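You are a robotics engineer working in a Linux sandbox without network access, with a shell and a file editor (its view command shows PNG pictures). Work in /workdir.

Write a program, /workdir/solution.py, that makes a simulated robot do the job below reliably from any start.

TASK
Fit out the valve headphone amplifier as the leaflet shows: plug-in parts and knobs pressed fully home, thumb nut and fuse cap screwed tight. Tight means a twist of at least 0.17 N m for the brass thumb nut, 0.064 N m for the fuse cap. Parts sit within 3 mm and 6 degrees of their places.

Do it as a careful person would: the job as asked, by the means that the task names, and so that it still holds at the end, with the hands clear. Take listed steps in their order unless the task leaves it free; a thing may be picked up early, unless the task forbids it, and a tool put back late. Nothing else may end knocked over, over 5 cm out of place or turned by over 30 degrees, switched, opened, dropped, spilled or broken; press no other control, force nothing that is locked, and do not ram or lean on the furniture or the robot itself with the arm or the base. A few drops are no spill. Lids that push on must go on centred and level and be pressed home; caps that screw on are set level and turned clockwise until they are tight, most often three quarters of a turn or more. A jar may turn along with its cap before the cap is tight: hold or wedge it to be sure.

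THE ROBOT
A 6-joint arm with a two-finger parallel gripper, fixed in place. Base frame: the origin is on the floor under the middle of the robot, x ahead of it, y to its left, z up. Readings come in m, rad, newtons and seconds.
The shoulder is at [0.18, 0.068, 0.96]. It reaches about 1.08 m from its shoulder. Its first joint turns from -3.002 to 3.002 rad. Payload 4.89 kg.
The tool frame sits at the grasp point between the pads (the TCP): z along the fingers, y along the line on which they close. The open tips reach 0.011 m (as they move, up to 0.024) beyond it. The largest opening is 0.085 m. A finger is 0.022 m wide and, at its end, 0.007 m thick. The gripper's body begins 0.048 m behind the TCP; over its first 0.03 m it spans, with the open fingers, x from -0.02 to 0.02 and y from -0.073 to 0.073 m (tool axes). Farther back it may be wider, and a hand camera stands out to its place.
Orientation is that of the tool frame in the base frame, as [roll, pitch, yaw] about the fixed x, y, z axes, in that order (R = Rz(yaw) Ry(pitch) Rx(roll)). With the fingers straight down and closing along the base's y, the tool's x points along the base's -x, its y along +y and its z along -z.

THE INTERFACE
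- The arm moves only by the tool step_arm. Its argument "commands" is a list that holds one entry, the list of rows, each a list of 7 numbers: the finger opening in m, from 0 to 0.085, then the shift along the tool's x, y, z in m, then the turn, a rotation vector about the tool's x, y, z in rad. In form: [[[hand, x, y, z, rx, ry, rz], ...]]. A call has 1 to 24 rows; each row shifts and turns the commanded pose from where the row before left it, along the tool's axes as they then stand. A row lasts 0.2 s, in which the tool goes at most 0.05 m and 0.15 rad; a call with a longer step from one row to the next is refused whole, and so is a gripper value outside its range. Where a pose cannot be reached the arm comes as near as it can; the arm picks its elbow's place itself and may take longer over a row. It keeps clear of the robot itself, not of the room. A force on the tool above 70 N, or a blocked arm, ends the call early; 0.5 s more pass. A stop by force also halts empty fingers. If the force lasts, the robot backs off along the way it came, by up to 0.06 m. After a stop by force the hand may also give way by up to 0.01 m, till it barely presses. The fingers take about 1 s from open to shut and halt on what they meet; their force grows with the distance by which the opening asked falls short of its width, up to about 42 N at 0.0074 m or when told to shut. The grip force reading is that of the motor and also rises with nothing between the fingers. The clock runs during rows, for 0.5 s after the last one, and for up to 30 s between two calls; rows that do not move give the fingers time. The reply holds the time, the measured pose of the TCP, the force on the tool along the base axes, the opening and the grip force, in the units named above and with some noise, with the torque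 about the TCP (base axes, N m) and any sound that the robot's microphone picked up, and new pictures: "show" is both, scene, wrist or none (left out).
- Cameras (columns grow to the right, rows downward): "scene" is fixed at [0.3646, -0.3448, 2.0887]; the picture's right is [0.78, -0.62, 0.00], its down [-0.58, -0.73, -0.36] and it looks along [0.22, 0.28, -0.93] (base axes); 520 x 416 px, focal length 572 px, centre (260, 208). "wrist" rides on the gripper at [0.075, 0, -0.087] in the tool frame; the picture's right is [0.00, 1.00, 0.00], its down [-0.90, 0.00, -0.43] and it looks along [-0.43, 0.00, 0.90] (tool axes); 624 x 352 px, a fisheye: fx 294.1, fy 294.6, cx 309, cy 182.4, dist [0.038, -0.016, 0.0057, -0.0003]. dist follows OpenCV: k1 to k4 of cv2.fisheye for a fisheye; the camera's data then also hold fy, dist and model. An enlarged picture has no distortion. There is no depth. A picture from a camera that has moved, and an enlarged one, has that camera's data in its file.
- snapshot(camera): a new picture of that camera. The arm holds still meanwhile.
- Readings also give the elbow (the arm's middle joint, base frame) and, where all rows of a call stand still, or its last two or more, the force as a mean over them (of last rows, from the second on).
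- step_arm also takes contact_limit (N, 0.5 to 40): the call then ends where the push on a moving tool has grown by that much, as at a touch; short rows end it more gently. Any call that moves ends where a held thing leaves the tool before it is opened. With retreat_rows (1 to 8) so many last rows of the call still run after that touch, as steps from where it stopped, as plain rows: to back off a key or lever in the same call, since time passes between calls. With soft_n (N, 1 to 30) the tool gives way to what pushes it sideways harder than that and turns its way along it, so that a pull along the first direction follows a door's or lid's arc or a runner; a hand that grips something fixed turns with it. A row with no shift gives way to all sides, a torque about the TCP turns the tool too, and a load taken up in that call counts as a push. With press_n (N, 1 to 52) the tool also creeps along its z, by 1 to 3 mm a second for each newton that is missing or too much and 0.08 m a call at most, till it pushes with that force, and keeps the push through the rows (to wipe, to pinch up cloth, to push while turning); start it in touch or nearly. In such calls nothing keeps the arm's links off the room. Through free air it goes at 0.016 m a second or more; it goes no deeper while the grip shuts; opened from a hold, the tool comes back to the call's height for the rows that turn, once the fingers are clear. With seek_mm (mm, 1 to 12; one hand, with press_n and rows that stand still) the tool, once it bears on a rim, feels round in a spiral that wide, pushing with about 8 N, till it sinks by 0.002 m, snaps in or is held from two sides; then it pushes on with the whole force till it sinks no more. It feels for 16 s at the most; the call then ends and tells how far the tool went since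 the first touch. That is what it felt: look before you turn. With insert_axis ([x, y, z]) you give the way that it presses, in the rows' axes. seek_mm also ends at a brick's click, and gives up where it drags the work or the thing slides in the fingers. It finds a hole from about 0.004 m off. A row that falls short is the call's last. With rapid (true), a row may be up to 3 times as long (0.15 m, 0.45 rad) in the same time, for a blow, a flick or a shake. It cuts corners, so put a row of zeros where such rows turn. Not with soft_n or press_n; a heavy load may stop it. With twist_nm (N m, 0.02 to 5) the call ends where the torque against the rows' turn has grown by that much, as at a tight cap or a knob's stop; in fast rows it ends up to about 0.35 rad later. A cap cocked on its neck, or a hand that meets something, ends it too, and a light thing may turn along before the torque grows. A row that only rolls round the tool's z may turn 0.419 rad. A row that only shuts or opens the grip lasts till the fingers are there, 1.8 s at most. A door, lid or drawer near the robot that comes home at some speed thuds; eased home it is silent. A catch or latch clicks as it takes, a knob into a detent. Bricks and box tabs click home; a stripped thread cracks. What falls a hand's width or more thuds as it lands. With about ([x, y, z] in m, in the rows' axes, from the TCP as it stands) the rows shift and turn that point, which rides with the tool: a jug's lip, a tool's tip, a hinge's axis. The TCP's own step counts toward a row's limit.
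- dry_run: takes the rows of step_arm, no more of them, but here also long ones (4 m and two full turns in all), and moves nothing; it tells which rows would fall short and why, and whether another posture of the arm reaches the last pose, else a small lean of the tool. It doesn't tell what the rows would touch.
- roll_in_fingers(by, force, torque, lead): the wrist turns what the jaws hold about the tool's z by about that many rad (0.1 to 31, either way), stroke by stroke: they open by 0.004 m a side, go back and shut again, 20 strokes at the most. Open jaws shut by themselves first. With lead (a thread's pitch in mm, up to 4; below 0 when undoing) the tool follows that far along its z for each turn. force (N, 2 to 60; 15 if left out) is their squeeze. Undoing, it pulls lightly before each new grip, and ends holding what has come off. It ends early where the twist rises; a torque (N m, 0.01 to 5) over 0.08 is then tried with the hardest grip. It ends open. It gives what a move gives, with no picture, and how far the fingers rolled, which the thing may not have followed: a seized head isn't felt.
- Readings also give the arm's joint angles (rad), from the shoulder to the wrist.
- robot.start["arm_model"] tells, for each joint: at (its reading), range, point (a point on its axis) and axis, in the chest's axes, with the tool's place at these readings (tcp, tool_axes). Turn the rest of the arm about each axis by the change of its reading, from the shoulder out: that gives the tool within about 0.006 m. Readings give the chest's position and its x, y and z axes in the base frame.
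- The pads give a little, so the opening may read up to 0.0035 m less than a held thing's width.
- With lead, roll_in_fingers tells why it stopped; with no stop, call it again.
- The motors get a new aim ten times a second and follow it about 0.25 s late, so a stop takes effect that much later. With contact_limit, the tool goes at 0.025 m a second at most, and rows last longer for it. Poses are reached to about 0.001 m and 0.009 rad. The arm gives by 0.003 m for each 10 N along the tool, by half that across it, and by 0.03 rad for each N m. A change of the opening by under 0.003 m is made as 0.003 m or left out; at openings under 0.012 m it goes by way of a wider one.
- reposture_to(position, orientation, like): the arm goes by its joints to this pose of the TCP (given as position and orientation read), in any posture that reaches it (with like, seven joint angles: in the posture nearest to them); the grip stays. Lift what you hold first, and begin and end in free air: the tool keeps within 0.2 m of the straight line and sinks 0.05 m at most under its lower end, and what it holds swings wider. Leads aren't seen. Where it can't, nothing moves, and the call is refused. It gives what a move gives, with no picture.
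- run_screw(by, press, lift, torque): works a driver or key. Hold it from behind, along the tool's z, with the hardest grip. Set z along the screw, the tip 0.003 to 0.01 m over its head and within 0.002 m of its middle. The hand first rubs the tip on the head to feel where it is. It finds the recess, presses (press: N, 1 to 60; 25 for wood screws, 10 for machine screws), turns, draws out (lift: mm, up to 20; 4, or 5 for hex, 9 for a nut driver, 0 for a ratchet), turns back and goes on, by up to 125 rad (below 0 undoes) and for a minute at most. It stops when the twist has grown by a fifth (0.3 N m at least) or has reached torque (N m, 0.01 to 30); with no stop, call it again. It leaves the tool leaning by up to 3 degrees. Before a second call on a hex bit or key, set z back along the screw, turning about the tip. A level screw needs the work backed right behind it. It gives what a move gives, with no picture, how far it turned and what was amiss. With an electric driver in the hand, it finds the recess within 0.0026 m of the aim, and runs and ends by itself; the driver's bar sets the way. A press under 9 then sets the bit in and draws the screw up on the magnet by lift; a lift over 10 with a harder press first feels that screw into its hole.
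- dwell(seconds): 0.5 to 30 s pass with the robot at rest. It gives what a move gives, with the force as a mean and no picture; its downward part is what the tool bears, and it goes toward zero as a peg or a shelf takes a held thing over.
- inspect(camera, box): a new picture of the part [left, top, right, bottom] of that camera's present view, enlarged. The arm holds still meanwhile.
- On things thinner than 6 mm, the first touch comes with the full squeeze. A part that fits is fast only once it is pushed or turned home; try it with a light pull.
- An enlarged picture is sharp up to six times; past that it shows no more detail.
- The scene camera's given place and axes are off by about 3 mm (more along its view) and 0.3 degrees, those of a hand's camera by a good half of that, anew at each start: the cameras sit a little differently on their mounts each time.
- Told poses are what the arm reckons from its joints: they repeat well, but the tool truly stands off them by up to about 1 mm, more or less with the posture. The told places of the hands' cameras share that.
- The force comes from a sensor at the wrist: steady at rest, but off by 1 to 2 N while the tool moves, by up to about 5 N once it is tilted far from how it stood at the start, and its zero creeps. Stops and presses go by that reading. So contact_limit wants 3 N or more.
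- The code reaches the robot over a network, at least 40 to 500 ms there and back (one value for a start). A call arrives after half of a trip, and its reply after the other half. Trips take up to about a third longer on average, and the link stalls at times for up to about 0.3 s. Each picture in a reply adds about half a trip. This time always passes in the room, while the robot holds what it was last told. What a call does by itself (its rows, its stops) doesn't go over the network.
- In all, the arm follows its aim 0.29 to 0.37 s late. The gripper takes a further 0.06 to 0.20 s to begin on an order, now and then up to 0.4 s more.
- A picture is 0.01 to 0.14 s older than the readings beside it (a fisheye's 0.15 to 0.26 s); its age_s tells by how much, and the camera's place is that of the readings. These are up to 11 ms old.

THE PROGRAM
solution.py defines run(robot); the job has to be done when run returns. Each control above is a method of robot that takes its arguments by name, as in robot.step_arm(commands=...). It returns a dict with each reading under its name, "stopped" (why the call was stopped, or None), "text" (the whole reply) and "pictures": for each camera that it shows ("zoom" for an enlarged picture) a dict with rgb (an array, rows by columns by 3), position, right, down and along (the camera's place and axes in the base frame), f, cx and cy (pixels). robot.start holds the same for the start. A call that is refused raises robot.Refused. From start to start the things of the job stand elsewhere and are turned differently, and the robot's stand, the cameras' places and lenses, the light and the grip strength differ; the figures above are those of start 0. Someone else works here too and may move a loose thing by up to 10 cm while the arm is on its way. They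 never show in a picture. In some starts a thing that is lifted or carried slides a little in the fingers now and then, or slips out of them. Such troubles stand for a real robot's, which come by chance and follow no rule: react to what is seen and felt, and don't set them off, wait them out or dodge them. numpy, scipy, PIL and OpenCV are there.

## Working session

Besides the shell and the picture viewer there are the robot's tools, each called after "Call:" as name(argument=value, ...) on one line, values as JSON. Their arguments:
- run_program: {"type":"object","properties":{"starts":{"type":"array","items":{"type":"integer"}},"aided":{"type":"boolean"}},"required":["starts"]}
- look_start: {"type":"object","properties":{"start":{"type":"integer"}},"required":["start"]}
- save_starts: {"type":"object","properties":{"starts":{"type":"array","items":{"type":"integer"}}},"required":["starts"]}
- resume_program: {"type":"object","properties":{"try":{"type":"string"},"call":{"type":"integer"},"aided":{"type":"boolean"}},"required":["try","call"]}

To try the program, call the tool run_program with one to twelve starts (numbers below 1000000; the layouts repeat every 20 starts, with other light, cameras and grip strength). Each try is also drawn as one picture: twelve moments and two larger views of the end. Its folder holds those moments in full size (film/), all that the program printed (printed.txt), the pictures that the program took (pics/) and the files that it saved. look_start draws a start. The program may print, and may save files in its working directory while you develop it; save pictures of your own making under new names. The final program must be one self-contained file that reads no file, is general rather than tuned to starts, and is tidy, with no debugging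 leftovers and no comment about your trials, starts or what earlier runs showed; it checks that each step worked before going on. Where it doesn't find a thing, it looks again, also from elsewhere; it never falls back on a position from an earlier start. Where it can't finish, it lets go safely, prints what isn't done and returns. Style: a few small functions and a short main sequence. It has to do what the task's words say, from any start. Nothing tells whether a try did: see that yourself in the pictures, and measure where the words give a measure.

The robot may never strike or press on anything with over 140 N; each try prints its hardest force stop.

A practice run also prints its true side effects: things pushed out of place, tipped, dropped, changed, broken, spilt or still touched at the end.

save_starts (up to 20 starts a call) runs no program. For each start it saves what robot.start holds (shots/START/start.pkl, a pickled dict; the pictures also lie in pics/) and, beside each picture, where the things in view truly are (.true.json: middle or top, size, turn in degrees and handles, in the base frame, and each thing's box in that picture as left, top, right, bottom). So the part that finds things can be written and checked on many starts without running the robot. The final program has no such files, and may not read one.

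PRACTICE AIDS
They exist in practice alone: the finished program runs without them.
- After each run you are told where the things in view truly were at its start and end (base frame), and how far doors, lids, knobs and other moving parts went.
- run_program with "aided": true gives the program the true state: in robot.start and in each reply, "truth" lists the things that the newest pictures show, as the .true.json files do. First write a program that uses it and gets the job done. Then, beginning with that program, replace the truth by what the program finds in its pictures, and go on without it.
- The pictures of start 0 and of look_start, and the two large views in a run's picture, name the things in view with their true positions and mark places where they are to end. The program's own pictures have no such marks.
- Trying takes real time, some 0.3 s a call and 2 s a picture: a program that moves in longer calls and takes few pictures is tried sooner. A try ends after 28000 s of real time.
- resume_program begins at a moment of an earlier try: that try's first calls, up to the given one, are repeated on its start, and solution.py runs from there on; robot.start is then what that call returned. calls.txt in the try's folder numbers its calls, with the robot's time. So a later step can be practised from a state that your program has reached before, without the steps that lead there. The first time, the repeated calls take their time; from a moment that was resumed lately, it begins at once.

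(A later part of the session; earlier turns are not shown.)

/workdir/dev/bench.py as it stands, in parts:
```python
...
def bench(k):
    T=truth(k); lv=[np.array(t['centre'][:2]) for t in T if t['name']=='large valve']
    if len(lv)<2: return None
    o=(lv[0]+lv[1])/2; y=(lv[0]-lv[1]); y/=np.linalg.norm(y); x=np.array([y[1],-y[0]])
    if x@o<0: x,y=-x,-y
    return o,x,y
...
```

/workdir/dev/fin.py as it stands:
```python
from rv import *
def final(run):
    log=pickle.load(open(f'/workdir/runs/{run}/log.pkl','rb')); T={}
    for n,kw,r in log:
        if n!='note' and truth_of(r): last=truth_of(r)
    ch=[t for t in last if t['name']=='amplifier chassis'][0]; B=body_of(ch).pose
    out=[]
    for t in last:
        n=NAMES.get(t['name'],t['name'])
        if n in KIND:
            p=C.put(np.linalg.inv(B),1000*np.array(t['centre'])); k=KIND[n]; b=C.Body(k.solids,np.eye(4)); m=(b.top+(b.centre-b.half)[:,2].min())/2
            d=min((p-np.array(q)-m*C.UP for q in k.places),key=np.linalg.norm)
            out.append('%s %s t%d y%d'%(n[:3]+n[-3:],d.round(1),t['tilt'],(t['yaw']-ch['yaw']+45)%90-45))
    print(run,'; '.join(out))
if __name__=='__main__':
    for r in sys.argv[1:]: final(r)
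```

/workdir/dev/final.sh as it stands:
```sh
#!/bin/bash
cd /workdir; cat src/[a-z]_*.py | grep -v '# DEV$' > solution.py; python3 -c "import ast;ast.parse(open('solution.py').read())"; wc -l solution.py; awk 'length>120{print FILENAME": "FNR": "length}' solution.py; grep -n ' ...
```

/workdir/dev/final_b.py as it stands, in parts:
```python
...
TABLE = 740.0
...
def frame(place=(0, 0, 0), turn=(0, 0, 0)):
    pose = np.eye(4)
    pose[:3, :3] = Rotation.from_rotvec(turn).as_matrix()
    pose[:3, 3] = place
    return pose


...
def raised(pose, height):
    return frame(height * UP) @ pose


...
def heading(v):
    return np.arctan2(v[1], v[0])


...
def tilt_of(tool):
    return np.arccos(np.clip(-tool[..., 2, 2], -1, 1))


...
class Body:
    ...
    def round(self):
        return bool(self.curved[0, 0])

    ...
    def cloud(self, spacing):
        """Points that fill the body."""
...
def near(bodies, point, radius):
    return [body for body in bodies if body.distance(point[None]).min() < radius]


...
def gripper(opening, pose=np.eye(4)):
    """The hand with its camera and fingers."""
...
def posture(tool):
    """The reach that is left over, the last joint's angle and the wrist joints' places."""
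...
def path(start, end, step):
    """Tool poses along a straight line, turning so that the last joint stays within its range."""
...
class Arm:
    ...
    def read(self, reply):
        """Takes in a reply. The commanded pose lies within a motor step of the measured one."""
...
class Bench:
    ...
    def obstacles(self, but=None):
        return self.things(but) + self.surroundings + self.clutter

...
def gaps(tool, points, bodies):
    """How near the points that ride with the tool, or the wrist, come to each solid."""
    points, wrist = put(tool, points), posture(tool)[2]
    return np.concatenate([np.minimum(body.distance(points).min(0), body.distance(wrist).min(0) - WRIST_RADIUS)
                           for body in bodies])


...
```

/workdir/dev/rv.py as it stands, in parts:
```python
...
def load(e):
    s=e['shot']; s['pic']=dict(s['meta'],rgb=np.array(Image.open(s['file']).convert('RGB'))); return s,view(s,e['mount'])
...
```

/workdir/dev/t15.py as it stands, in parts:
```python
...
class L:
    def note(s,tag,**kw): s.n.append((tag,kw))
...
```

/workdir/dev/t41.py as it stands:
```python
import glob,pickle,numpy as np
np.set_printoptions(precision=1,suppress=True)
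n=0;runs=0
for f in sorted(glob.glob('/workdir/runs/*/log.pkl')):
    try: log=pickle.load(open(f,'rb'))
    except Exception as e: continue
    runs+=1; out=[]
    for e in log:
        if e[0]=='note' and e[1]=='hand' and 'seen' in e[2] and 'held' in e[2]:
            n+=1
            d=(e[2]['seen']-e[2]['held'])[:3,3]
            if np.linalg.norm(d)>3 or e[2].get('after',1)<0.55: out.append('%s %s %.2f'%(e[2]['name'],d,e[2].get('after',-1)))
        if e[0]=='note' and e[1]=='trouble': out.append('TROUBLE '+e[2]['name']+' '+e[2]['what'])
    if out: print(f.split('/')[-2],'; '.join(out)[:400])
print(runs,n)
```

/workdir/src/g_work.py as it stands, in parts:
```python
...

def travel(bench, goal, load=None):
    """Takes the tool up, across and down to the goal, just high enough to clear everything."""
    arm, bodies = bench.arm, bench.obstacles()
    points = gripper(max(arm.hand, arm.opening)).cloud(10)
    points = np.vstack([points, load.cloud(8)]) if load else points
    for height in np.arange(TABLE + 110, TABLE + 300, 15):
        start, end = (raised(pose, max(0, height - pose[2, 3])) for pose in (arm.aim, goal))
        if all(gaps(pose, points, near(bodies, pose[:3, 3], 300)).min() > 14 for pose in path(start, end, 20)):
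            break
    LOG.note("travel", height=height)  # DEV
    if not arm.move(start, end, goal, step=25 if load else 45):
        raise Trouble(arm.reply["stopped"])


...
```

Call:
resume_program(try="042_start233", call=32, aided=true)

```text
start 233: the program ran to its end; ended at 101 s after 1 calls; force stops 0; side effects: am cover is still touched; picture: runs/044_start233/film.png
truly, at the start (base frame, m): amplifier chassis middle [0.585, 0.508, 0.797], turned -41.0 degrees; valve screen middle [0.37, 0.424, 0.778], turned 89.0 degrees; valve screen middle [0.558, 0.824, 0.778], turned -44.0 degrees; transformer cover middle [0.28, 0.528, 0.766], turned 10.0 degrees; fuse middle [0.357, 0.555, 0.778], turned -45.0 degrees; large valve middle [0.481, 0.679, 0.815], turned -45.0 degrees; small valve middle [0.438, 0.636, 0.796], turned -45.0 degrees; capacitor middle [0.409, 0.603, 0.786], turned -14.0 degrees; control knob middle [0.506, 0.334, 0.749], turned 42.0 degrees; large valve middle [0.785, 0.375, 0.815], turned -45.0 degrees; small valve middle [0.742, 0.332, 0.796], turned -45.0 degrees; capacitor middle [0.701, 0.291, 0.791], turned -45.0 degrees; control knob middle [0.681, 0.341, 0.749], turned 125.0 degrees; brass thumb nut middle [0.394, 0.481, 0.747], turned 86.0 degrees; fuse cap middle [0.393, 0.349, 0.752], turned -59.0 degrees; jack adapter middle [0.661, 0.251, 0.77], turned -45.0 degrees
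truly, at the end (base frame, m): amplifier chassis middle [0.585, 0.508, 0.797], turned -41.0 degrees; valve screen middle [0.37, 0.424, 0.778], turned 89.0 degrees; valve screen middle [0.558, 0.824, 0.778], turned -44.0 degrees; transformer cover middle [0.609, 0.533, 0.879], turned 49.0 degrees; fuse middle [0.357, 0.555, 0.778], turned -45.0 degrees; large valve middle [0.481, 0.679, 0.815], turned -45.0 degrees; small valve middle [0.438, 0.636, 0.796], turned -45.0 degrees; capacitor middle [0.409, 0.603, 0.786], turned -14.0 degrees; control knob middle [0.506, 0.334, 0.749], turned 42.0 degrees; large valve middle [0.785, 0.375, 0.815], turned -45.0 degrees; small valve middle [0.742, 0.332, 0.796], turned -45.0 degrees; capacitor middle [0.701, 0.291, 0.791], turned -45.0 degrees; control knob middle [0.681, 0.341, 0.749], turned 125.0 degrees; brass thumb nut middle [0.394, 0.481, 0.747], turned 86.0 degrees; fuse cap middle [0.393, 0.349, 0.752], turned -59.0 degrees; jack adapter middle [0.661, 0.251, 0.77], turned -45.0 degrees
t: 100.8
position: [0.619, 0.5447, 0.9007]
orientation: [-3.138, -0.003, -2.286]
wrist_force: [-3.0, -2.7, 11.0]
moment: [-0.18, 0.09, 0.03]
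grip_width: 0.056
grip_force: 30.8
joint angles: [0.602, 0.775, 0.0, 1.11, 1.881, 1.574, -0.253]
elbow: [0.301, 0.1738, 1.2642]
joints allow a turn about the tool's z of: [3.316, -2.793]
chest position: [-0.0002, -0.0003, 0.9601]
chest axes: [[1.0, 0.0, 0.0003], [0.0, 1.0, 0.0003], [-0.0003, -0.0003, 1.0]]
[{'name': 'transformer cover', 'centre': [0.609, 0.533, 0.879], 'size': [0.056, 0.056, 0.053], 'yaw': 49.0, 'tilt': 53, 'foot_top_z': [0.84, 0.917]}]
```

```bash
cd /workdir; cp dev/final_b.py solution.py
```

```text
(no output)
```

```bash
cd /workdir; cat > dev/t42.py <<'E'
import glob,pickle,numpy as np,re,collections
C=collections.Counter(); ex=[]; H=collections.defaultdict(list)
for f in sorted(glob.glob('/workdir/runs/02[23]*/log.pkl')):
    log=pickle.load(open(f,'rb')); name=None; k=0
    for i,e in enumerate(log):
        if e[0]=='note' and e[1]=='plan': name=e[2]['name']; k=0
        if e[0]=='note' and e[1]=='travel':
            H[name,k].append(e[2]['height']-740); k+=1
        if e[0]=='step_arm':
            t=e[2]['text']
            for line in t.split('\n'):
                key=line.split(':')[0]
                if key not in ('t','position','orientation','wrist_force','moment','grip_width','grip_force','joint angles','elbow','chest position','chest axes'):
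                    C[re.sub(r'[-\d.]+','#',line)[:150]]+=1
                    if 'short' in line or 'reach' in line: ex.append((f.split('/')[-2],name,k,line))
for k,v in C.most_common(30): print(v,k)
for e in ex[:20]: print(e)
for k,v in H.items(): print(k,min(v),int(np.median(v)),max(v))
E
python3 dev/t42.py
```

```text
5250 joints allow a turn about the tool's z of: [#, #]
2631 mean force: [#, #, #]
339 stopped in row #: the force on the tool changed by as much as was asked; the commanded pose now lies on the row's line, as far along as the tool got
198 heard: snap
5 stops so far: #, the hardest at # N
1 stopped in row #: the force on the tool passed its limit at # N (the readings are from after the stop); the commanded pose is now the measured one
('transformer cover', 0) 110.0 110 185.0
('transformer cover', 1) 170.0 170 185.0
('thumb nut', 0) 110.0 110 170.0
('thumb nut', 1) 110.0 110 140.0
('fuse', 0) 110.0 110 110.0
('fuse', 1) 110.0 110 185.0
('fuse cap', 0) 110.0 110 170.0
('fuse cap', 1) 110.0 125 185.0
('capacitor', 0) 110.0 110 170.0
('capacitor', 1) 110.0 170 200.0
('small valve', 0) 110.0 110 155.0
('small valve', 1) 110.0 125 215.0
('valve screen', 0) 110.0 110 170.0
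('valve screen', 1) 110.0 140 230.0
('large valve', 0) 110.0 110 110.0
('large valve', 1) 110.0 155 275.0
('knob', 0) 110.0 110 200.0
('knob', 1) 110.0 125 215.0
('jack adapter', 0) 110.0 110 200.0
('jack adapter', 1) 110.0 110 245.0
('transformer cover', 2) 170.0 170 170.0
```

```bash
cd /workdir; cat > dev/t43.py <<'E'
import glob,pickle,numpy as np,importlib.util,sys
spec=importlib.util.spec_from_file_location('S','/workdir/dev/final_b.py'); S=importlib.util.module_from_spec(spec); spec.loader.exec_module(S)
from scipy.spatial.transform import Rotation as R
def pose(r): return S.frame(1000*np.array(r['position']),R.from_euler('xyz',r['orientation']).as_rotvec())
K={k.name:k for k in S.LEAFLET}
rows=[]
for f in sorted(glob.glob('/workdir/runs/02[23]*/log.pkl')):
    log=pickle.load(open(f,'rb')); name=None;k=0;last=None
    for i,e in enumerate(log):
        if e[0]!='note' and 'position' in e[2]:
            last=e[2]
            if 'passed its limit' in e[2]['text']: print(f,name,e[2]['stopped'],e[1].keys())
        if e[0]=='note' and e[1]=='plan': name=e[2]['name']; k=0
        if e[0]=='note' and e[1]=='travel':
            k+=1
            if k==2:
                j=i+1
                while log[j][0]=='step_arm' and len(log[j][1]['commands'][0])==24: j+=1
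                if log[j][0]!='step_arm': j-=1
                a,b=pose(last),pose(log[j][2]); h=e[2]['height']; d=K[name].depth
                sp=lambda h:min(S.posture(S.raised(p,max(0,h-p[2,3])))[0] for p in (a,b))
                rows.append((sp(h+d-10),sp(h),name,h-740,f.split('/')[-2]))
for r in sorted(rows)[:15]: print('%.0f %.0f'%r[:2],*r[2:])
E
python3 dev/t43.py
```

```text
/workdir/runs/023_start162/log.pkl jack adapter stopped in row 3: the force on the tool passed its limit at 70 N (the readings are from after the stop); the commanded pose is now the measured one dict_keys(['commands', 'press_n', 'insert_axis'])
-6 -1 valve screen 200.0 022_start173
-2 -1 fuse cap 185.0 022_start170
-2 6 large valve 245.0 022_start172
2 7 valve screen 230.0 022_start176
9 16 large valve 245.0 023_start167
11 12 fuse cap 170.0 022_start174
15 23 large valve 275.0 022_start176
20 21 knob 170.0 023_start167
26 32 valve screen 215.0 022_start172
26 27 knob 215.0 023_start167
29 30 knob 170.0 022_start172
31 37 valve screen 185.0 023_start166
33 37 small valve 200.0 022_start172
38 43 small valve 215.0 023_start167
38 47 large valve 245.0 023_start161
```

```bash
cd /workdir; python3 - <<'E'
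import pickle
log=pickle.load(open('runs/023_start162/log.pkl','rb'))
i=[i for i,e in enumerate(log) if e[0]=='step_arm' and 'passed its limit' in e[2]['text']][0]
for e in log[i-8:i+12]:
    if e[0]=='note': print('  note',e[1],{k:v for k,v in e[2].items() if k in('gap','off','heard','name','after','dz')})
    elif e[0]=='step_arm': print({k:v for k,v in e[1].items() if k not in('commands','insert_axis')},e[2]['position'],e[2]['wrist_force'],e[2].get('heard'),e[2]['stopped'])
E
```

```text
  note chassis {}
{} [0.7497, -0.12, 0.8873] [-0.2, 0.2, 0.2] None None
{'contact_limit': 4} [0.7499, -0.1201, 0.8695] [0.5, -0.4, -3.5] None stopped in row 9: the force on the tool changed by as much as was asked; the commanded pose now lies on the row's line, as far along as the tool got
  note touch {'gap': np.float64(16.63616722650545)}
{'press_n': 12} [0.7503, -0.1203, 0.8637] [-2.5, 1.1, 11.6] None None
  note touch {'gap': np.float64(10.836167226505495)}
{'press_n': 21} [0.7504, -0.1202, 0.8585] [-2.2, -0.1, 12.5] None None
{'press_n': 30} [0.7513, -0.1206, 0.8478] [-3.6, 0.6, 22.5] snap None
{'press_n': 39} [0.7515, -0.1207, 0.8454] [-3.5, 0.7, 0.6] None stopped in row 3: the force on the tool passed its limit at 70 N (the readings are from after the stop); the commanded pose is now the measured one
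{'press_n': 2} [0.7514, -0.1207, 0.8454] [-0.9, 0.0, 2.9] None None
  note seat {'name': 'jack adapter', 'off': array([ 1.71478734, -0.70044325, -7.4633434 ]), 'heard': 'snap'}
{} [0.7525, -0.1207, 0.8447] [-0.3, 0.0, 0.0] None None
{} [0.7514, -0.1205, 0.8956] [-0.1, 0.6, -0.1] None None
  note done {'name': 'jack adapter', 'after': np.float64(0.9264297385620915), 'dz': np.float64(1.3752147190446067)}
{} [0.7515, -0.1206, 0.9802] [-0.2, 0.9, -0.4] None None
```

```bash
cd /workdir; rm -rf dev/src_v6; cp -r src dev/src_v6; python3 - <<'E'
p='src/g_work.py'
s=open(p).read()
old=s[s.index('def travel(bench'):s.index('    LOG.note("travel"')]
new='''def travel(bench, goal, load=None):
    """Takes the tool up, across and down to the goal, high enough to clear everything even if its load slides."""
    arm, bodies = bench.arm, bench.obstacles()
    riders = [(gripper(max(arm.hand, arm.opening)).cloud(10), 0)]
    riders += [(load.cloud(8), 0.7 * load.kind.depth)] if load else []
    for height in np.arange(TABLE + 110, TABLE + 330, 15):
        start, end = (raised(pose, max(0, height - pose[2, 3])) for pose in (arm.aim, goal))
        if all(gaps(raised(pose, -sag), points, near(bodies, pose[:3, 3], 300)).min() > 14
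               for pose, (points, sag) in product(path(start, end, 20), riders)):
            break
'''
s=s.replace(old,new)
open(p,'w').write(s)
E
dev/final.sh; cp solution.py dev/final_c.py; diff dev/final_b.py dev/final_c.py; dev/mk.sh
```

```text
1173 solution.py
919c919
<     """Takes the tool up, across and down to the goal, just high enough to clear everything."""
---
>     """Takes the tool up, across and down to the goal, high enough to clear everything even if its load slides."""
921,923c921,923
<     points = gripper(max(arm.hand, arm.opening)).cloud(10)
<     points = np.vstack([points, load.cloud(8)]) if load else points
<     for height in np.arange(TABLE + 110, TABLE + 300, 15):
---
>     riders = [(gripper(max(arm.hand, arm.opening)).cloud(10), 0)]
>     riders += [(load.cloud(8), 0.7 * load.kind.depth)] if load else []
>     for height in np.arange(TABLE + 110, TABLE + 330, 15):
925c925,926
<         if all(gaps(pose, points, near(bodies, pose[:3, 3], 300)).min() > 14 for pose in path(start, end, 20)):
---
>         if all(gaps(raised(pose, -sag), points, near(bodies, pose[:3, 3], 300)).min() > 14
>                for pose, (points, sag) in product(path(start, end, 20), riders)):
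1212 solution.py
```

Call:
run_program(starts=[233,45,172,173,176], aided=true)

```text
start 233: the program ran to its end; ended at 1094 s after 355 calls; force stops 0; side effects: none; picture: runs/045_start233/film.png
truly, at the start (base frame, m): amplifier chassis middle [0.585, 0.508, 0.797], turned -41.0 degrees; valve screen middle [0.37, 0.424, 0.778], turned 89.0 degrees; valve screen middle [0.558, 0.824, 0.778], turned -44.0 degrees; transformer cover middle [0.28, 0.528, 0.766], turned 10.0 degrees; fuse middle [0.357, 0.555, 0.778], turned -45.0 degrees; large valve middle [0.481, 0.679, 0.815], turned -45.0 degrees; small valve middle [0.438, 0.636, 0.796], turned -45.0 degrees; capacitor middle [0.409, 0.603, 0.786], turned -14.0 degrees; control knob middle [0.506, 0.334, 0.749], turned 42.0 degrees; large valve middle [0.785, 0.375, 0.815], turned -45.0 degrees; small valve middle [0.742, 0.332, 0.796], turned -45.0 degrees; capacitor middle [0.701, 0.291, 0.791], turned -45.0 degrees; control knob middle [0.681, 0.341, 0.749], turned 125.0 degrees; brass thumb nut middle [0.394, 0.481, 0.747], turned 86.0 degrees; fuse cap middle [0.393, 0.349, 0.752], turned -59.0 degrees; jack adapter middle [0.661, 0.251, 0.77], turned -45.0 degrees
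truly, at the end (base frame, m): amplifier chassis middle [0.585, 0.508, 0.797], turned -41.0 degrees; valve screen middle [0.499, 0.573, 0.828], turned 48.0 degrees; valve screen middle [0.661, 0.431, 0.828], turned -116.0 degrees; transformer cover middle [0.618, 0.545, 0.816], turned -41.0 degrees; large valve middle [0.546, 0.615, 0.846], turned -41.0 degrees; small valve middle [0.499, 0.573, 0.828], turned -131.0 degrees; capacitor middle [0.623, 0.472, 0.822], turned -41.0 degrees; control knob middle [0.497, 0.503, 0.803], turned 61.0 degrees; large valve middle [0.697, 0.483, 0.846], turned -41.0 degrees; small valve middle [0.661, 0.431, 0.828], turned -131.0 degrees; capacitor middle [0.545, 0.541, 0.822], turned -41.0 degrees; control knob middle [0.59, 0.421, 0.803], turned -171.0 degrees; brass thumb nut middle [0.618, 0.546, 0.85], turned 39.0 degrees; fuse cap middle [0.576, 0.498, 0.816], turned -83.0 degrees; jack adapter middle [0.543, 0.46, 0.818], turned -27.0 degrees; amplifier leaflet middle [0.783, 0.627, 0.873], turned -45.0 degrees
transformer cover: it is not where it was

start 45: the program ran to its end; ended at 929 s after 315 calls; force stops 0; side effects: none; picture: runs/045_start45/film.png
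truly, at the start (base frame, m): amplifier chassis middle [0.754, 0.021, 0.797], turned 4.0 degrees; valve screen middle [0.806, 0.335, 0.778], turned -177.0 degrees; valve screen middle [0.638, 0.287, 0.778], turned 154.0 degrees; transformer cover middle [0.616, 0.202, 0.766], turned 164.0 degrees; fuse middle [0.695, 0.24, 0.778], turned -90.0 degrees; large valve middle [0.87, 0.24, 0.815], turned -90.0 degrees; small valve middle [0.81, 0.24, 0.796], turned -90.0 degrees; capacitor middle [0.752, 0.24, 0.791], turned -90.0 degrees; control knob middle [0.823, -0.246, 0.749], turned -49.0 degrees; large valve middle [0.87, -0.19, 0.815], turned -90.0 degrees; small valve middle [0.81, -0.19, 0.796], turned -90.0 degrees; capacitor middle [0.752, -0.19, 0.791], turned -90.0 degrees; control knob middle [0.571, 0.097, 0.749], turned 151.0 degrees; brass thumb nut middle [0.693, -0.11, 0.747], turned -70.0 degrees; fuse cap middle [0.807, -0.114, 0.752], turned 170.0 degrees; jack adapter middle [0.695, -0.19, 0.77], turned -90.0 degrees
truly, at the end (base frame, m): amplifier chassis middle [0.754, 0.021, 0.797], turned 4.0 degrees; valve screen middle [0.861, 0.02, 0.828], turned 125.0 degrees; valve screen middle [0.646, 0.006, 0.828], turned 143.0 degrees; transformer cover middle [0.75, 0.071, 0.816], turned 4.0 degrees; large valve middle [0.85, 0.082, 0.846], turned -176.0 degrees; small valve middle [0.862, 0.02, 0.828], turned -86.0 degrees; capacitor middle [0.806, 0.022, 0.822], turned -176.0 degrees; control knob middle [0.696, -0.045, 0.803], turned -15.0 degrees; large valve middle [0.651, 0.069, 0.846], turned -86.0 degrees; small valve middle [0.647, 0.006, 0.828], turned -86.0 degrees; capacitor middle [0.702, 0.016, 0.822], turned 4.0 degrees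; control knob middle [0.82, -0.037, 0.803], turned -161.0 degrees; brass thumb nut middle [0.751, 0.071, 0.85], turned -15.0 degrees; fuse cap middle [0.755, 0.007, 0.816], turned 162.0 degrees; jack adapter middle [0.758, -0.043, 0.818], turned -116.0 degrees; amplifier leaflet middle [1.025, 0.047, 0.873], turned -88.0 degrees

start 172: the program ran to its end; ended at 953 s after 318 calls; force stops 0; side effects: none; picture: runs/045_start172/film.png
truly, at the start (base frame, m): amplifier chassis middle [0.479, -0.676, 0.797], turned 48.0 degrees; valve screen middle [0.647, -0.406, 0.778], turned 111.0 degrees; valve screen middle [0.785, -0.524, 0.778], turned -161.0 degrees; transformer cover middle [0.454, -0.421, 0.766], turned 119.0 degrees; large valve middle [0.679, -0.552, 0.815], turned -135.0 degrees; small valve middle [0.636, -0.509, 0.796], turned -135.0 degrees; capacitor middle [0.595, -0.468, 0.791], turned -135.0 degrees; control knob middle [0.275, -0.671, 0.749], turned 64.0 degrees; large valve middle [0.375, -0.856, 0.815], turned -135.0 degrees; small valve middle [0.332, -0.813, 0.796], turned -135.0 degrees; capacitor middle [0.291, -0.772, 0.791], turned -135.0 degrees; control knob middle [0.308, -0.525, 0.749], turned -111.0 degrees; brass thumb nut middle [0.188, -0.753, 0.747], turned -79.0 degrees; fuse cap middle [0.369, -0.59, 0.752], turned 121.0 degrees; jack adapter middle [0.251, -0.732, 0.77], turned -135.0 degrees; pillar middle [0.117, -0.859, 0.83], turned -135.0 degrees
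truly, at the end (base frame, m): amplifier chassis middle [0.479, -0.676, 0.797], turned 48.0 degrees; valve screen middle [0.412, -0.762, 0.828], turned 54.0 degrees; valve screen middle [0.557, -0.602, 0.828], turned 127.0 degrees; transformer cover middle [0.442, -0.643, 0.816], turned 138.0 degrees; large valve middle [0.371, -0.714, 0.846], turned -132.0 degrees; small valve middle [0.412, -0.762, 0.828], turned 138.0 degrees; capacitor middle [0.445, -0.717, 0.822], turned -132.0 degrees; control knob middle [0.566, -0.672, 0.803], turned 82.0 degrees; large valve middle [0.505, -0.565, 0.846], turned -132.0 degrees; small valve middle [0.557, -0.602, 0.828], turned 138.0 degrees; capacitor middle [0.515, -0.639, 0.822], turned -132.0 degrees; control knob middle [0.483, -0.764, 0.803], turned -78.0 degrees; brass thumb nut middle [0.442, -0.643, 0.85], turned -28.0 degrees; fuse cap middle [0.489, -0.686, 0.816], turned 129.0 degrees; jack adapter middle [0.526, -0.719, 0.818], turned -102.0 degrees; amplifier leaflet middle [0.58, -0.886, 0.873], turned -136.0 degrees

start 173: the program ran to its end; ended at 953 s after 323 calls; force stops 0; side effects: none; picture: runs/045_start173/film.png
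truly, at the start (base frame, m): amplifier chassis middle [0.585, 0.508, 0.797], turned -41.0 degrees; valve screen middle [0.37, 0.424, 0.778], turned 89.0 degrees; valve screen middle [0.558, 0.824, 0.778], turned -44.0 degrees; transformer cover middle [0.28, 0.528, 0.766], turned 10.0 degrees; fuse middle [0.357, 0.555, 0.778], turned -45.0 degrees; large valve middle [0.481, 0.679, 0.815], turned -45.0 degrees; small valve middle [0.438, 0.636, 0.796], turned -45.0 degrees; capacitor middle [0.409, 0.603, 0.786], turned -14.0 degrees; control knob middle [0.506, 0.334, 0.749], turned 42.0 degrees; large valve middle [0.785, 0.375, 0.815], turned -45.0 degrees; small valve middle [0.742, 0.332, 0.796], turned -45.0 degrees; capacitor middle [0.701, 0.291, 0.791], turned -45.0 degrees; control knob middle [0.681, 0.341, 0.749], turned 125.0 degrees; brass thumb nut middle [0.394, 0.481, 0.747], turned 86.0 degrees; fuse cap middle [0.393, 0.349, 0.752], turned -59.0 degrees; jack adapter middle [0.661, 0.251, 0.77], turned -45.0 degrees
truly, at the end (base frame, m): amplifier chassis middle [0.585, 0.508, 0.797], turned -41.0 degrees; valve screen middle [0.499, 0.574, 0.828], turned 48.0 degrees; valve screen middle [0.661, 0.431, 0.828], turned -117.0 degrees; transformer cover middle [0.618, 0.545, 0.816], turned 49.0 degrees; large valve middle [0.546, 0.615, 0.846], turned -41.0 degrees; small valve middle [0.499, 0.573, 0.828], turned -131.0 degrees; capacitor middle [0.623, 0.472, 0.822], turned -41.0 degrees; control knob middle [0.498, 0.502, 0.803], turned 61.0 degrees; large valve middle [0.697, 0.483, 0.846], turned -41.0 degrees; small valve middle [0.661, 0.431, 0.828], turned -131.0 degrees; capacitor middle [0.545, 0.541, 0.822], turned -41.0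 degrees; control knob middle [0.591, 0.42, 0.803], turned -171.0 degrees; brass thumb nut middle [0.618, 0.546, 0.85], turned 37.0 degrees; fuse cap middle [0.576, 0.497, 0.816], turned -84.0 degrees; jack adapter middle [0.543, 0.46, 0.818], turned -27.0 degrees; amplifier leaflet middle [0.783, 0.627, 0.873], turned -45.0 degrees

start 176: the program ran to its end; ended at 988 s after 318 calls; force stops 0; side effects: none; picture: runs/045_start176/film.png
truly, at the start (base frame, m): amplifier chassis middle [0.366, 0.672, 0.797], turned -49.0 degrees; valve screen middle [0.224, 0.967, 0.778], turned 131.0 degrees; valve screen middle [0.323, 0.506, 0.778], turned -175.0 degrees; transformer cover middle [0.084, 0.836, 0.766], turned -171.0 degrees; large valve middle [0.269, 0.891, 0.815], turned -45.0 degrees; small valve middle [0.226, 0.849, 0.796], turned -45.0 degrees; capacitor middle [0.185, 0.808, 0.791], turned -45.0 degrees; control knob middle [0.097, 0.693, 0.749], turned -50.0 degrees; large valve middle [0.573, 0.587, 0.815], turned -45.0 degrees; small valve middle [0.53, 0.544, 0.796], turned -45.0 degrees; capacitor middle [0.489, 0.503, 0.791], turned -45.0 degrees; control knob middle [0.17, 0.598, 0.749], turned -31.0 degrees; brass thumb nut middle [0.262, 0.528, 0.747], turned -58.0 degrees; fuse cap middle [0.534, 0.451, 0.752], turned 82.0 degrees; jack adapter middle [0.449, 0.463, 0.77], turned -45.0 degrees; peg tier middle [-0.046, 0.88, 0.756], turned -45.0 degrees
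truly, at the end (base frame, m): amplifier chassis middle [0.366, 0.672, 0.797], turned -49.0 degrees; valve screen middle [0.431, 0.584, 0.828], turned 129.0 degrees; valve screen middle [0.29, 0.748, 0.828], turned -120.0 degrees; transformer cover middle [0.404, 0.704, 0.816], turned 130.0 degrees; large valve middle [0.473, 0.631, 0.846], turned -49.0 degrees; small valve middle [0.43, 0.584, 0.828], turned -49.0 degrees; capacitor middle [0.399, 0.631, 0.822], turned -49.0 degrees; control knob middle [0.279, 0.678, 0.803], turned -53.0 degrees; large valve middle [0.343, 0.783, 0.846], turned -49.0 degrees; small valve middle [0.29, 0.749, 0.828], turned 41.0 degrees; capacitor middle [0.331, 0.71, 0.822], turned -49.0 degrees; control knob middle [0.359, 0.584, 0.803], turned -51.0 degrees; brass thumb nut middle [0.404, 0.704, 0.85], turned -35.0 degrees; fuse cap middle [0.356, 0.663, 0.816], turned 169.0 degrees; jack adapter middle [0.318, 0.63, 0.818], turned -19.0 degrees; amplifier leaflet middle [0.526, 0.844, 0.873], turned -44.0 degrees
```

```bash
cd /workdir; cp dev/final_c.py solution.py; R=$(ls -t runs | head -5); cd dev; python3 fin.py $R; cd ..; python3 dev/t41.py | grep -E '^045'; sed 's/02\[23\]/045/' dev/t42.py > /tmp/t.py; python3 /tmp/t.py | head -40
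```

```text
045_start233 valeen [0.5 0.6 0.1] t0 y-1; valeen [-0.1 -0.3  0.1] t0 y15; traver [ 0.6 -0.4 -0.2] t0 y0; fususe [-0.3 -0.9  0. ] t0 y0; larlve [ 0.4  0.2 -0.2] t0 y0; smalve [0.5 0.6 0.2] t0 y0; captor [ 0.3 -0.2 -0.3] t0 y0; knonob [-1.1  0.5 -0.1] t0 y12; larlve [ 0.9 -0.4 -0.2] t1 y0; smalve [-0.1 -0.3  0.2] t0 y0; captor [ 0.2  0.7 -0.3] t0 y0; knonob [-1.1 -0.4 -0.1] t0 y-40; thunut [-0.   0.3  0. ] t0 y-10; fuscap [-0.2  0.5  0.2] t0 y-42; jacter [-0.2  0.2 -0.2] t1 y14
045_start173 valeen [-0.2  1.4  0.1] t0 y-1; valeen [-0.1 -0.3  0.1] t0 y14; traver [ 0.6 -0.4 -0.2] t0 y0; fususe [-0.3 -0.9  0. ] t0 y-1; larlve [ 0.4  0.2 -0.2] t0 y0; smalve [0.5 0.6 0.2] t0 y0; captor [ 0.3 -0.2 -0.3] t0 y0; knonob [ 0.3  0.4 -0.1] t0 y12; larlve [ 0.9 -0.4 -0.2] t0 y0; smalve [-0.1 -0.3  0.2] t0 y0; captor [ 0.2  0.7 -0.3] t0 y0; knonob [ 0.3 -0.5 -0.1] t0 y-40; thunut [-0.   0.3  0. ] t0 y-12; fuscap [ 0.4 -0.2  0.2] t0 y-43; jacter [-0.2  0.2 -0.2] t1 y14
045_start176 valeen [ 1.1 -0.7  0.1] t0 y-2; valeen [0.8 0.5 0.1] t0 y19; traver [ 0.8 -0.3 -0.2] t0 y-1; larlve [ 1.1 -1.1 -0.2] t0 y0; smalve [ 0.4 -1.4  0.2] t0 y0; captor [ 0.6  0.  -0.3] t0 y0; knonob [ 0.4  0.3 -0.1] t0 y-4; larlve [ 1.1  0.5 -0.2] t0 y0; smalve [0.  1.2 0.2] t0 y0; captor [ 0.4  0.5 -0.3] t0 y0; knonob [-0.2 -1.  -0.1] t0 y-2; thunut [ 0.8 -0.3  0. ] t0 y14; fuscap [0.2 0.5 0.2] t0 y38; jacter [ 0.2  0.2 -0.2] t1 y30
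045_start172 valeen [-0.7  0.2  0.1] t0 y6; valeen [-0.8 -0.4  0.1] t0 y-11; traver [-0.2 -0.4 -0.2] t0 y0; larlve [-0.5 -0.2 -0.2] t0 y0; smalve [-0.7  0.2  0.2] t0 y0; captor [-1.2 -0.2 -0.3] t0 y0; knonob [-0.8  0.  -0.1] t0 y34; larlve [-0.1 -0.  -0.2] t0 y0; smalve [-0.8 -0.4  0.2] t0 y0; captor [-0.4  0.  -0.3] t0 y0; knonob [-0.7  0.1 -0.1] t0 y-36; thunut [-0.2 -0.4  0. ] t0 y14; fuscap [-0.7 -0.1  0.2] t0 y-9; jacter [-0.5  0.3 -0.2] t0 y30
045_start45 valeen [-1.3 -0.5  0.1] t0 y31; valeen [-0.8  0.6  0.1] t0 y-41; traver [-0.5  0.2 -0.2] t0 y0; fususe [ 0. -0.  0.] t0 y15; larlve [ 0.  -0.8 -0.2] t0 y0; smalve [-0.3 -0.5  0.2] t0 y0; captor [-0.1 -0.6 -0.3] t0 y0; knonob [-0.5  0.2 -0.1] t0 y-19; larlve [ 0.6  0.1 -0.2] t0 y0; smalve [0.2 0.5 0.2] t0 y0; captor [-0.2  0.6 -0.3] t0 y0; knonob [-0.2 -0.5 -0.1] t0 y15; thunut [0.5 0.1 0. ] t0 y-19; fuscap [ 0.  -0.   0.2] t0 y-22; jacter [-0.5 -0.1 -0.2] t1 y-30
045_start173 transformer cover [-0.  -0.   4.6] 0.87; valve screen [ 1.7 -0.   7. ] 0.91
045_start233 TROUBLE transformer cover it is not where it was
1203 joints allow a turn about the tool's z of: [#, #]
557 mean force: [#, #, #]
81 stopped in row #: the force on the tool changed by as much as was asked; the commanded pose now lies on the row's line, as far along as the tool got
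45 heard: snap
2 out of reach, approached as far as the arm can: row # (row #: joint # at its end (# is at the shoulder); short by # m and # rad)
('045_start173', 'valve screen', 2, 'out of reach, approached as far as the arm can: row 6 (row 6: joint 3 at its end (1 is at the shoulder); short by 0.023 m and 0.0 rad)')
('045_start233', 'valve screen', 2, 'out of reach, approached as far as the arm can: row 6 (row 6: joint 3 at its end (1 is at the shoulder); short by 0.023 m and 0.0 rad)')
('transformer cover', 0) 110.0 110 110.0
('transformer cover', 1) 200.0 200 200.0
('thumb nut', 0) 110.0 110 110.0
('thumb nut', 1) 170.0 170 170.0
('fuse', 0) 110.0 110 110.0
('fuse', 1) 110.0 125 200.0
('fuse cap', 0) 110.0 110 155.0
('fuse cap', 1) 140.0 155 185.0
('capacitor', 0) 110.0 110 110.0
('capacitor', 1) 155.0 192 200.0
('small valve', 0) 110.0 110 155.0
('small valve', 1) 170.0 170 230.0
('valve screen', 0) 110.0 110 170.0
('valve screen', 1) 230.0 230 245.0
('large valve', 0) 110.0 110 110.0
('large valve', 1) 215.0 237 305.0
('knob', 0) 110.0 110 200.0
('knob', 1) 125.0 140 215.0
('jack adapter', 0) 110.0 110 200.0
('jack adapter', 1) 170.0 170 260.0
```

```bash
cd /workdir; python3 - <<'E'
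import pickle,numpy as np,sys
sys.path.insert(0,'dev')
np.set_printoptions(precision=1,suppress=True,linewidth=200)
import importlib.util
spec=importlib.util.spec_from_file_location('S','/workdir/dev/final_c.py'); S=importlib.util.module_from_spec(spec); spec.loader.exec_module(S)
from scipy.spatial.transform import Rotation as R
def pose(r): return S.frame(1000*np.array(r['position']),R.from_euler('xyz',r['orientation']).as_rotvec())
log=pickle.load(open('runs/045_start233/log.pkl','rb'))
c=0
for i,e in enumerate(log):
    if e[0]!='note': c+=1
    if e[0]=='note' and e[1] in('pick','found','examined') and e[2]['name']=='transformer cover':
        print(c,e[1],e[2]['score'],[(k,v[:3,3],round(np.degrees(S.heading(v[:3,0])))) for k,v in e[2].items() if k in('was','seen','pose')])
        for j in range(i,0,-1):
            if log[j][0]=='inspect': print('   truth',[ (t['centre'],t['yaw'],t['tilt']) for t in log[j][2]['truth'] if t['name']=='transformer cover']); break
i=[i for i,e in enumerate(log) if e[0]=='step_arm' and 'out of reach' in e[2]['text']][0]
prev=[e for e in log[:i] if e[0]=='step_arm'][-1]
P=pose(prev[2]); print(prev[2]['text'][:400])
for k,row in enumerate(log[i][1]['commands'][0]):
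    P=P@S.frame(1000*np.array(row[1:4]),row[4:]); print(k+1,P[:3,3],'spare %.0f'%S.posture(P)[0],'tilt %.2f'%S.tilt_of(P))
print(log[i][2]['text'][:700])
E
ls runs/045_start233/pics/*.png | sed -n 12,18p
```

```text
20 found 0.8525806735250154 [('pose', array([279. , 527.9, 740. ]), 100)]
   truth [([0.28, 0.528, 0.766], 10.0, 0)]
28 pick 0.11687775588704381 [('was', array([279. , 527.9, 740. ]), 100), ('seen', array([279.3, 531.7, 740. ]), 109)]
   truth [([0.289, 0.606, 0.766], 9.0, 0)]
runs/045_start233/pics/026_zoom.png
runs/045_start233/pics/028_zoom.png
runs/045_start233/pics/031_zoom.png
runs/045_start233/pics/034_zoom.png
runs/045_start233/pics/039_zoom.png
runs/045_start233/pics/041_zoom.png
runs/045_start233/pics/043_zoom.pngTraceback (most recent call last):
  File "<stdin>", line 13, in <module>
TypeError: 'NoneType' object is not subscriptable
```

```bash
cd /workdir; cat > dev/t44.py <<'E'
import pickle,numpy as np,sys,glob
np.set_printoptions(precision=1,suppress=True,linewidth=200)
import importlib.util
spec=importlib.util.spec_from_file_location('S','/workdir/dev/final_c.py'); S=importlib.util.module_from_spec(spec); spec.loader.exec_module(S)
from scipy.spatial.transform import Rotation as R
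def pose(r): return S.frame(1000*np.array(r['position']),R.from_euler('xyz',r['orientation']).as_rotvec())
log=[e for e in pickle.load(open(f'/workdir/runs/{sys.argv[1]}/log.pkl','rb')) if e[0]=='step_arm']
for i in [i for i,e in enumerate(log) if 'out of reach' in e[2]['text']]:
    prev=log[i-1]
    P=pose(prev[2]); print(prev[2]['text'][:400])
    for k,row in enumerate(log[i][1]['commands'][0]):
        P=P@S.frame(1000*np.array(row[1:4]),row[4:]); print(k+1,P[:3,3],'spare %.0f'%S.posture(P)[0],'tilt %.2f'%S.tilt_of(P))
    print(log[i][2]['text'][:700])
E
python3 dev/t44.py 045_start233; python3 - <<'E'
import pickle
s=pickle.load(open('/workdir/runs/045_start233/log.pkl','rb'))[0][2]
print(s['arm_model'])
E
```

```text
t: 859.9
position: [0.5556, 0.8216, 0.8308]
orientation: [-3.142, 0.244, -2.356]
wrist_force: [-0.9, -0.2, -1.6]
moment: [0.07, -0.14, -0.02]
grip_width: 0.0308
grip_force: 31.1
joint angles: [0.894, 1.271, 0.0, 0.412, 1.927, 1.597, 0.105]
elbow: [0.3091, 0.3211, 1.086]
joints allow a turn about the tool's z of: [2.967, -3.142]
chest position: [-0.0001, -0.0, 0.96]
chest axes: [[1.0, 0.0, 0.0], [0
1 [555.6 821.6 853.9] spare 14 tilt 0.24
2 [555.6 821.6 877. ] spare 11 tilt 0.24
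3 [555.6 821.6 900.1] spare 7 tilt 0.24
4 [555.6 821.6 923.3] spare 2 tilt 0.24
5 [555.7 821.6 946.4] spare -3 tilt 0.24
6 [555.7 821.6 969.5] spare -9 tilt 0.24
7 [555.7 821.6 969.5] spare -9 tilt 0.24
8 [561.7 798.8 969.5] spare 4 tilt 0.23
9 [567.6 775.9 969.5] spare 17 tilt 0.23
10 [573.6 753.1 969.5] spare 30 tilt 0.22
11 [579.6 730.2 969.5] spare 42 tilt 0.21
12 [585.6 707.4 969.5] spare 54 tilt 0.21
13 [591.6 684.5 969.5] spare 66 tilt 0.20
14 [597.5 661.7 969.5] spare 77 tilt 0.20
15 [603.5 638.9 969.5] spare 88 tilt 0.20
16 [609.5 616.  969.4] spare 99 tilt 0.20
17 [615.5 593.2 969.4] spare 110 tilt 0.20
18 [621.5 570.3 969.4] spare 120 tilt 0.20
19 [627.4 547.5 969.4] spare 130 tilt 0.21
20 [633.4 524.7 969.4] spare 139 tilt 0.21
21 [639.4 501.8 969.4] spare 148 tilt 0.22
22 [645.4 479.  969.4] spare 157 tilt 0.23
23 [651.4 456.1 969.4] spare 165 tilt 0.23
24 [657.4 433.3 969.4] spare 173 tilt 0.24
t: 862.5
position: [0.5549, 0.8196, 0.9462]
orientation: [3.142, 0.248, -2.356]
wrist_force: [-1.1, -0.5, -1.8]
moment: [0.12, -0.21, 0.01]
grip_width: 0.0308
grip_force: 30.8
joint angles: [0.894, 1.307, 0.0, 0.042, 1.597, 1.597, 0.105]
elbow: [0.312, 0.3238, 1.0708]
out of reach, approached as far as the arm can: row 6 (row 6: joint 3 at its end (1 is at the shoulder); short by 0.023 m and 0.0 rad)
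joints allow a turn about the tool's z of: [2.967, -3.142]
chest position: [-0.0001, -0.0, 0.96]
chest axes: [[1.0, 0.0, 0.0], [0.0, 1.0, 0.0], [0.0, 0.0, 1.0]]
{'at': [0.69464, 0.20909, 0.0, 1.69838, 1.90764, 1.57062, 0.69377], 'range': [[-2.96706, 2.96706], [-1.65806, 1.95477], [0.0, 0.0], [0.03491, 2.86234], [-1.15192, 4.76475], [-2.96706, 2.96706], [-3.05433, 3.05433]], 'point': [[0.06, 0.0, 0.0], [-0.0283, 0.106, 0.0], [-0.0283, 0.106, 0.0], [0.1233, 0.0618, 0.4157], [0.4076, 0.2987, 0.2863], [0.3263, 0.3962, 0.2863], [0.4031, 0.4603, 0.1863]], 'axis': [[0.0, 0.0, 1.0], [-0.6401, 0.7683, 0.0], [0.0, 0.0, 0.0], [-0.6401, 0.7683, 0.0], [0.6401, -0.7683, 0.0], [-0.7683, -0.6401, -0.0002], [0.0, 0.0003, -1.0]], 'slides': [False, False, False, False, False, False, False], 'tcp': [0.4031, 0.4603, 0.0442], 'tool_axes': [[-1.0, -0.0009, 0.0], [-0.0009, 1.0, 0.0003], [0.0, 0.0003, -1.0]]}
```

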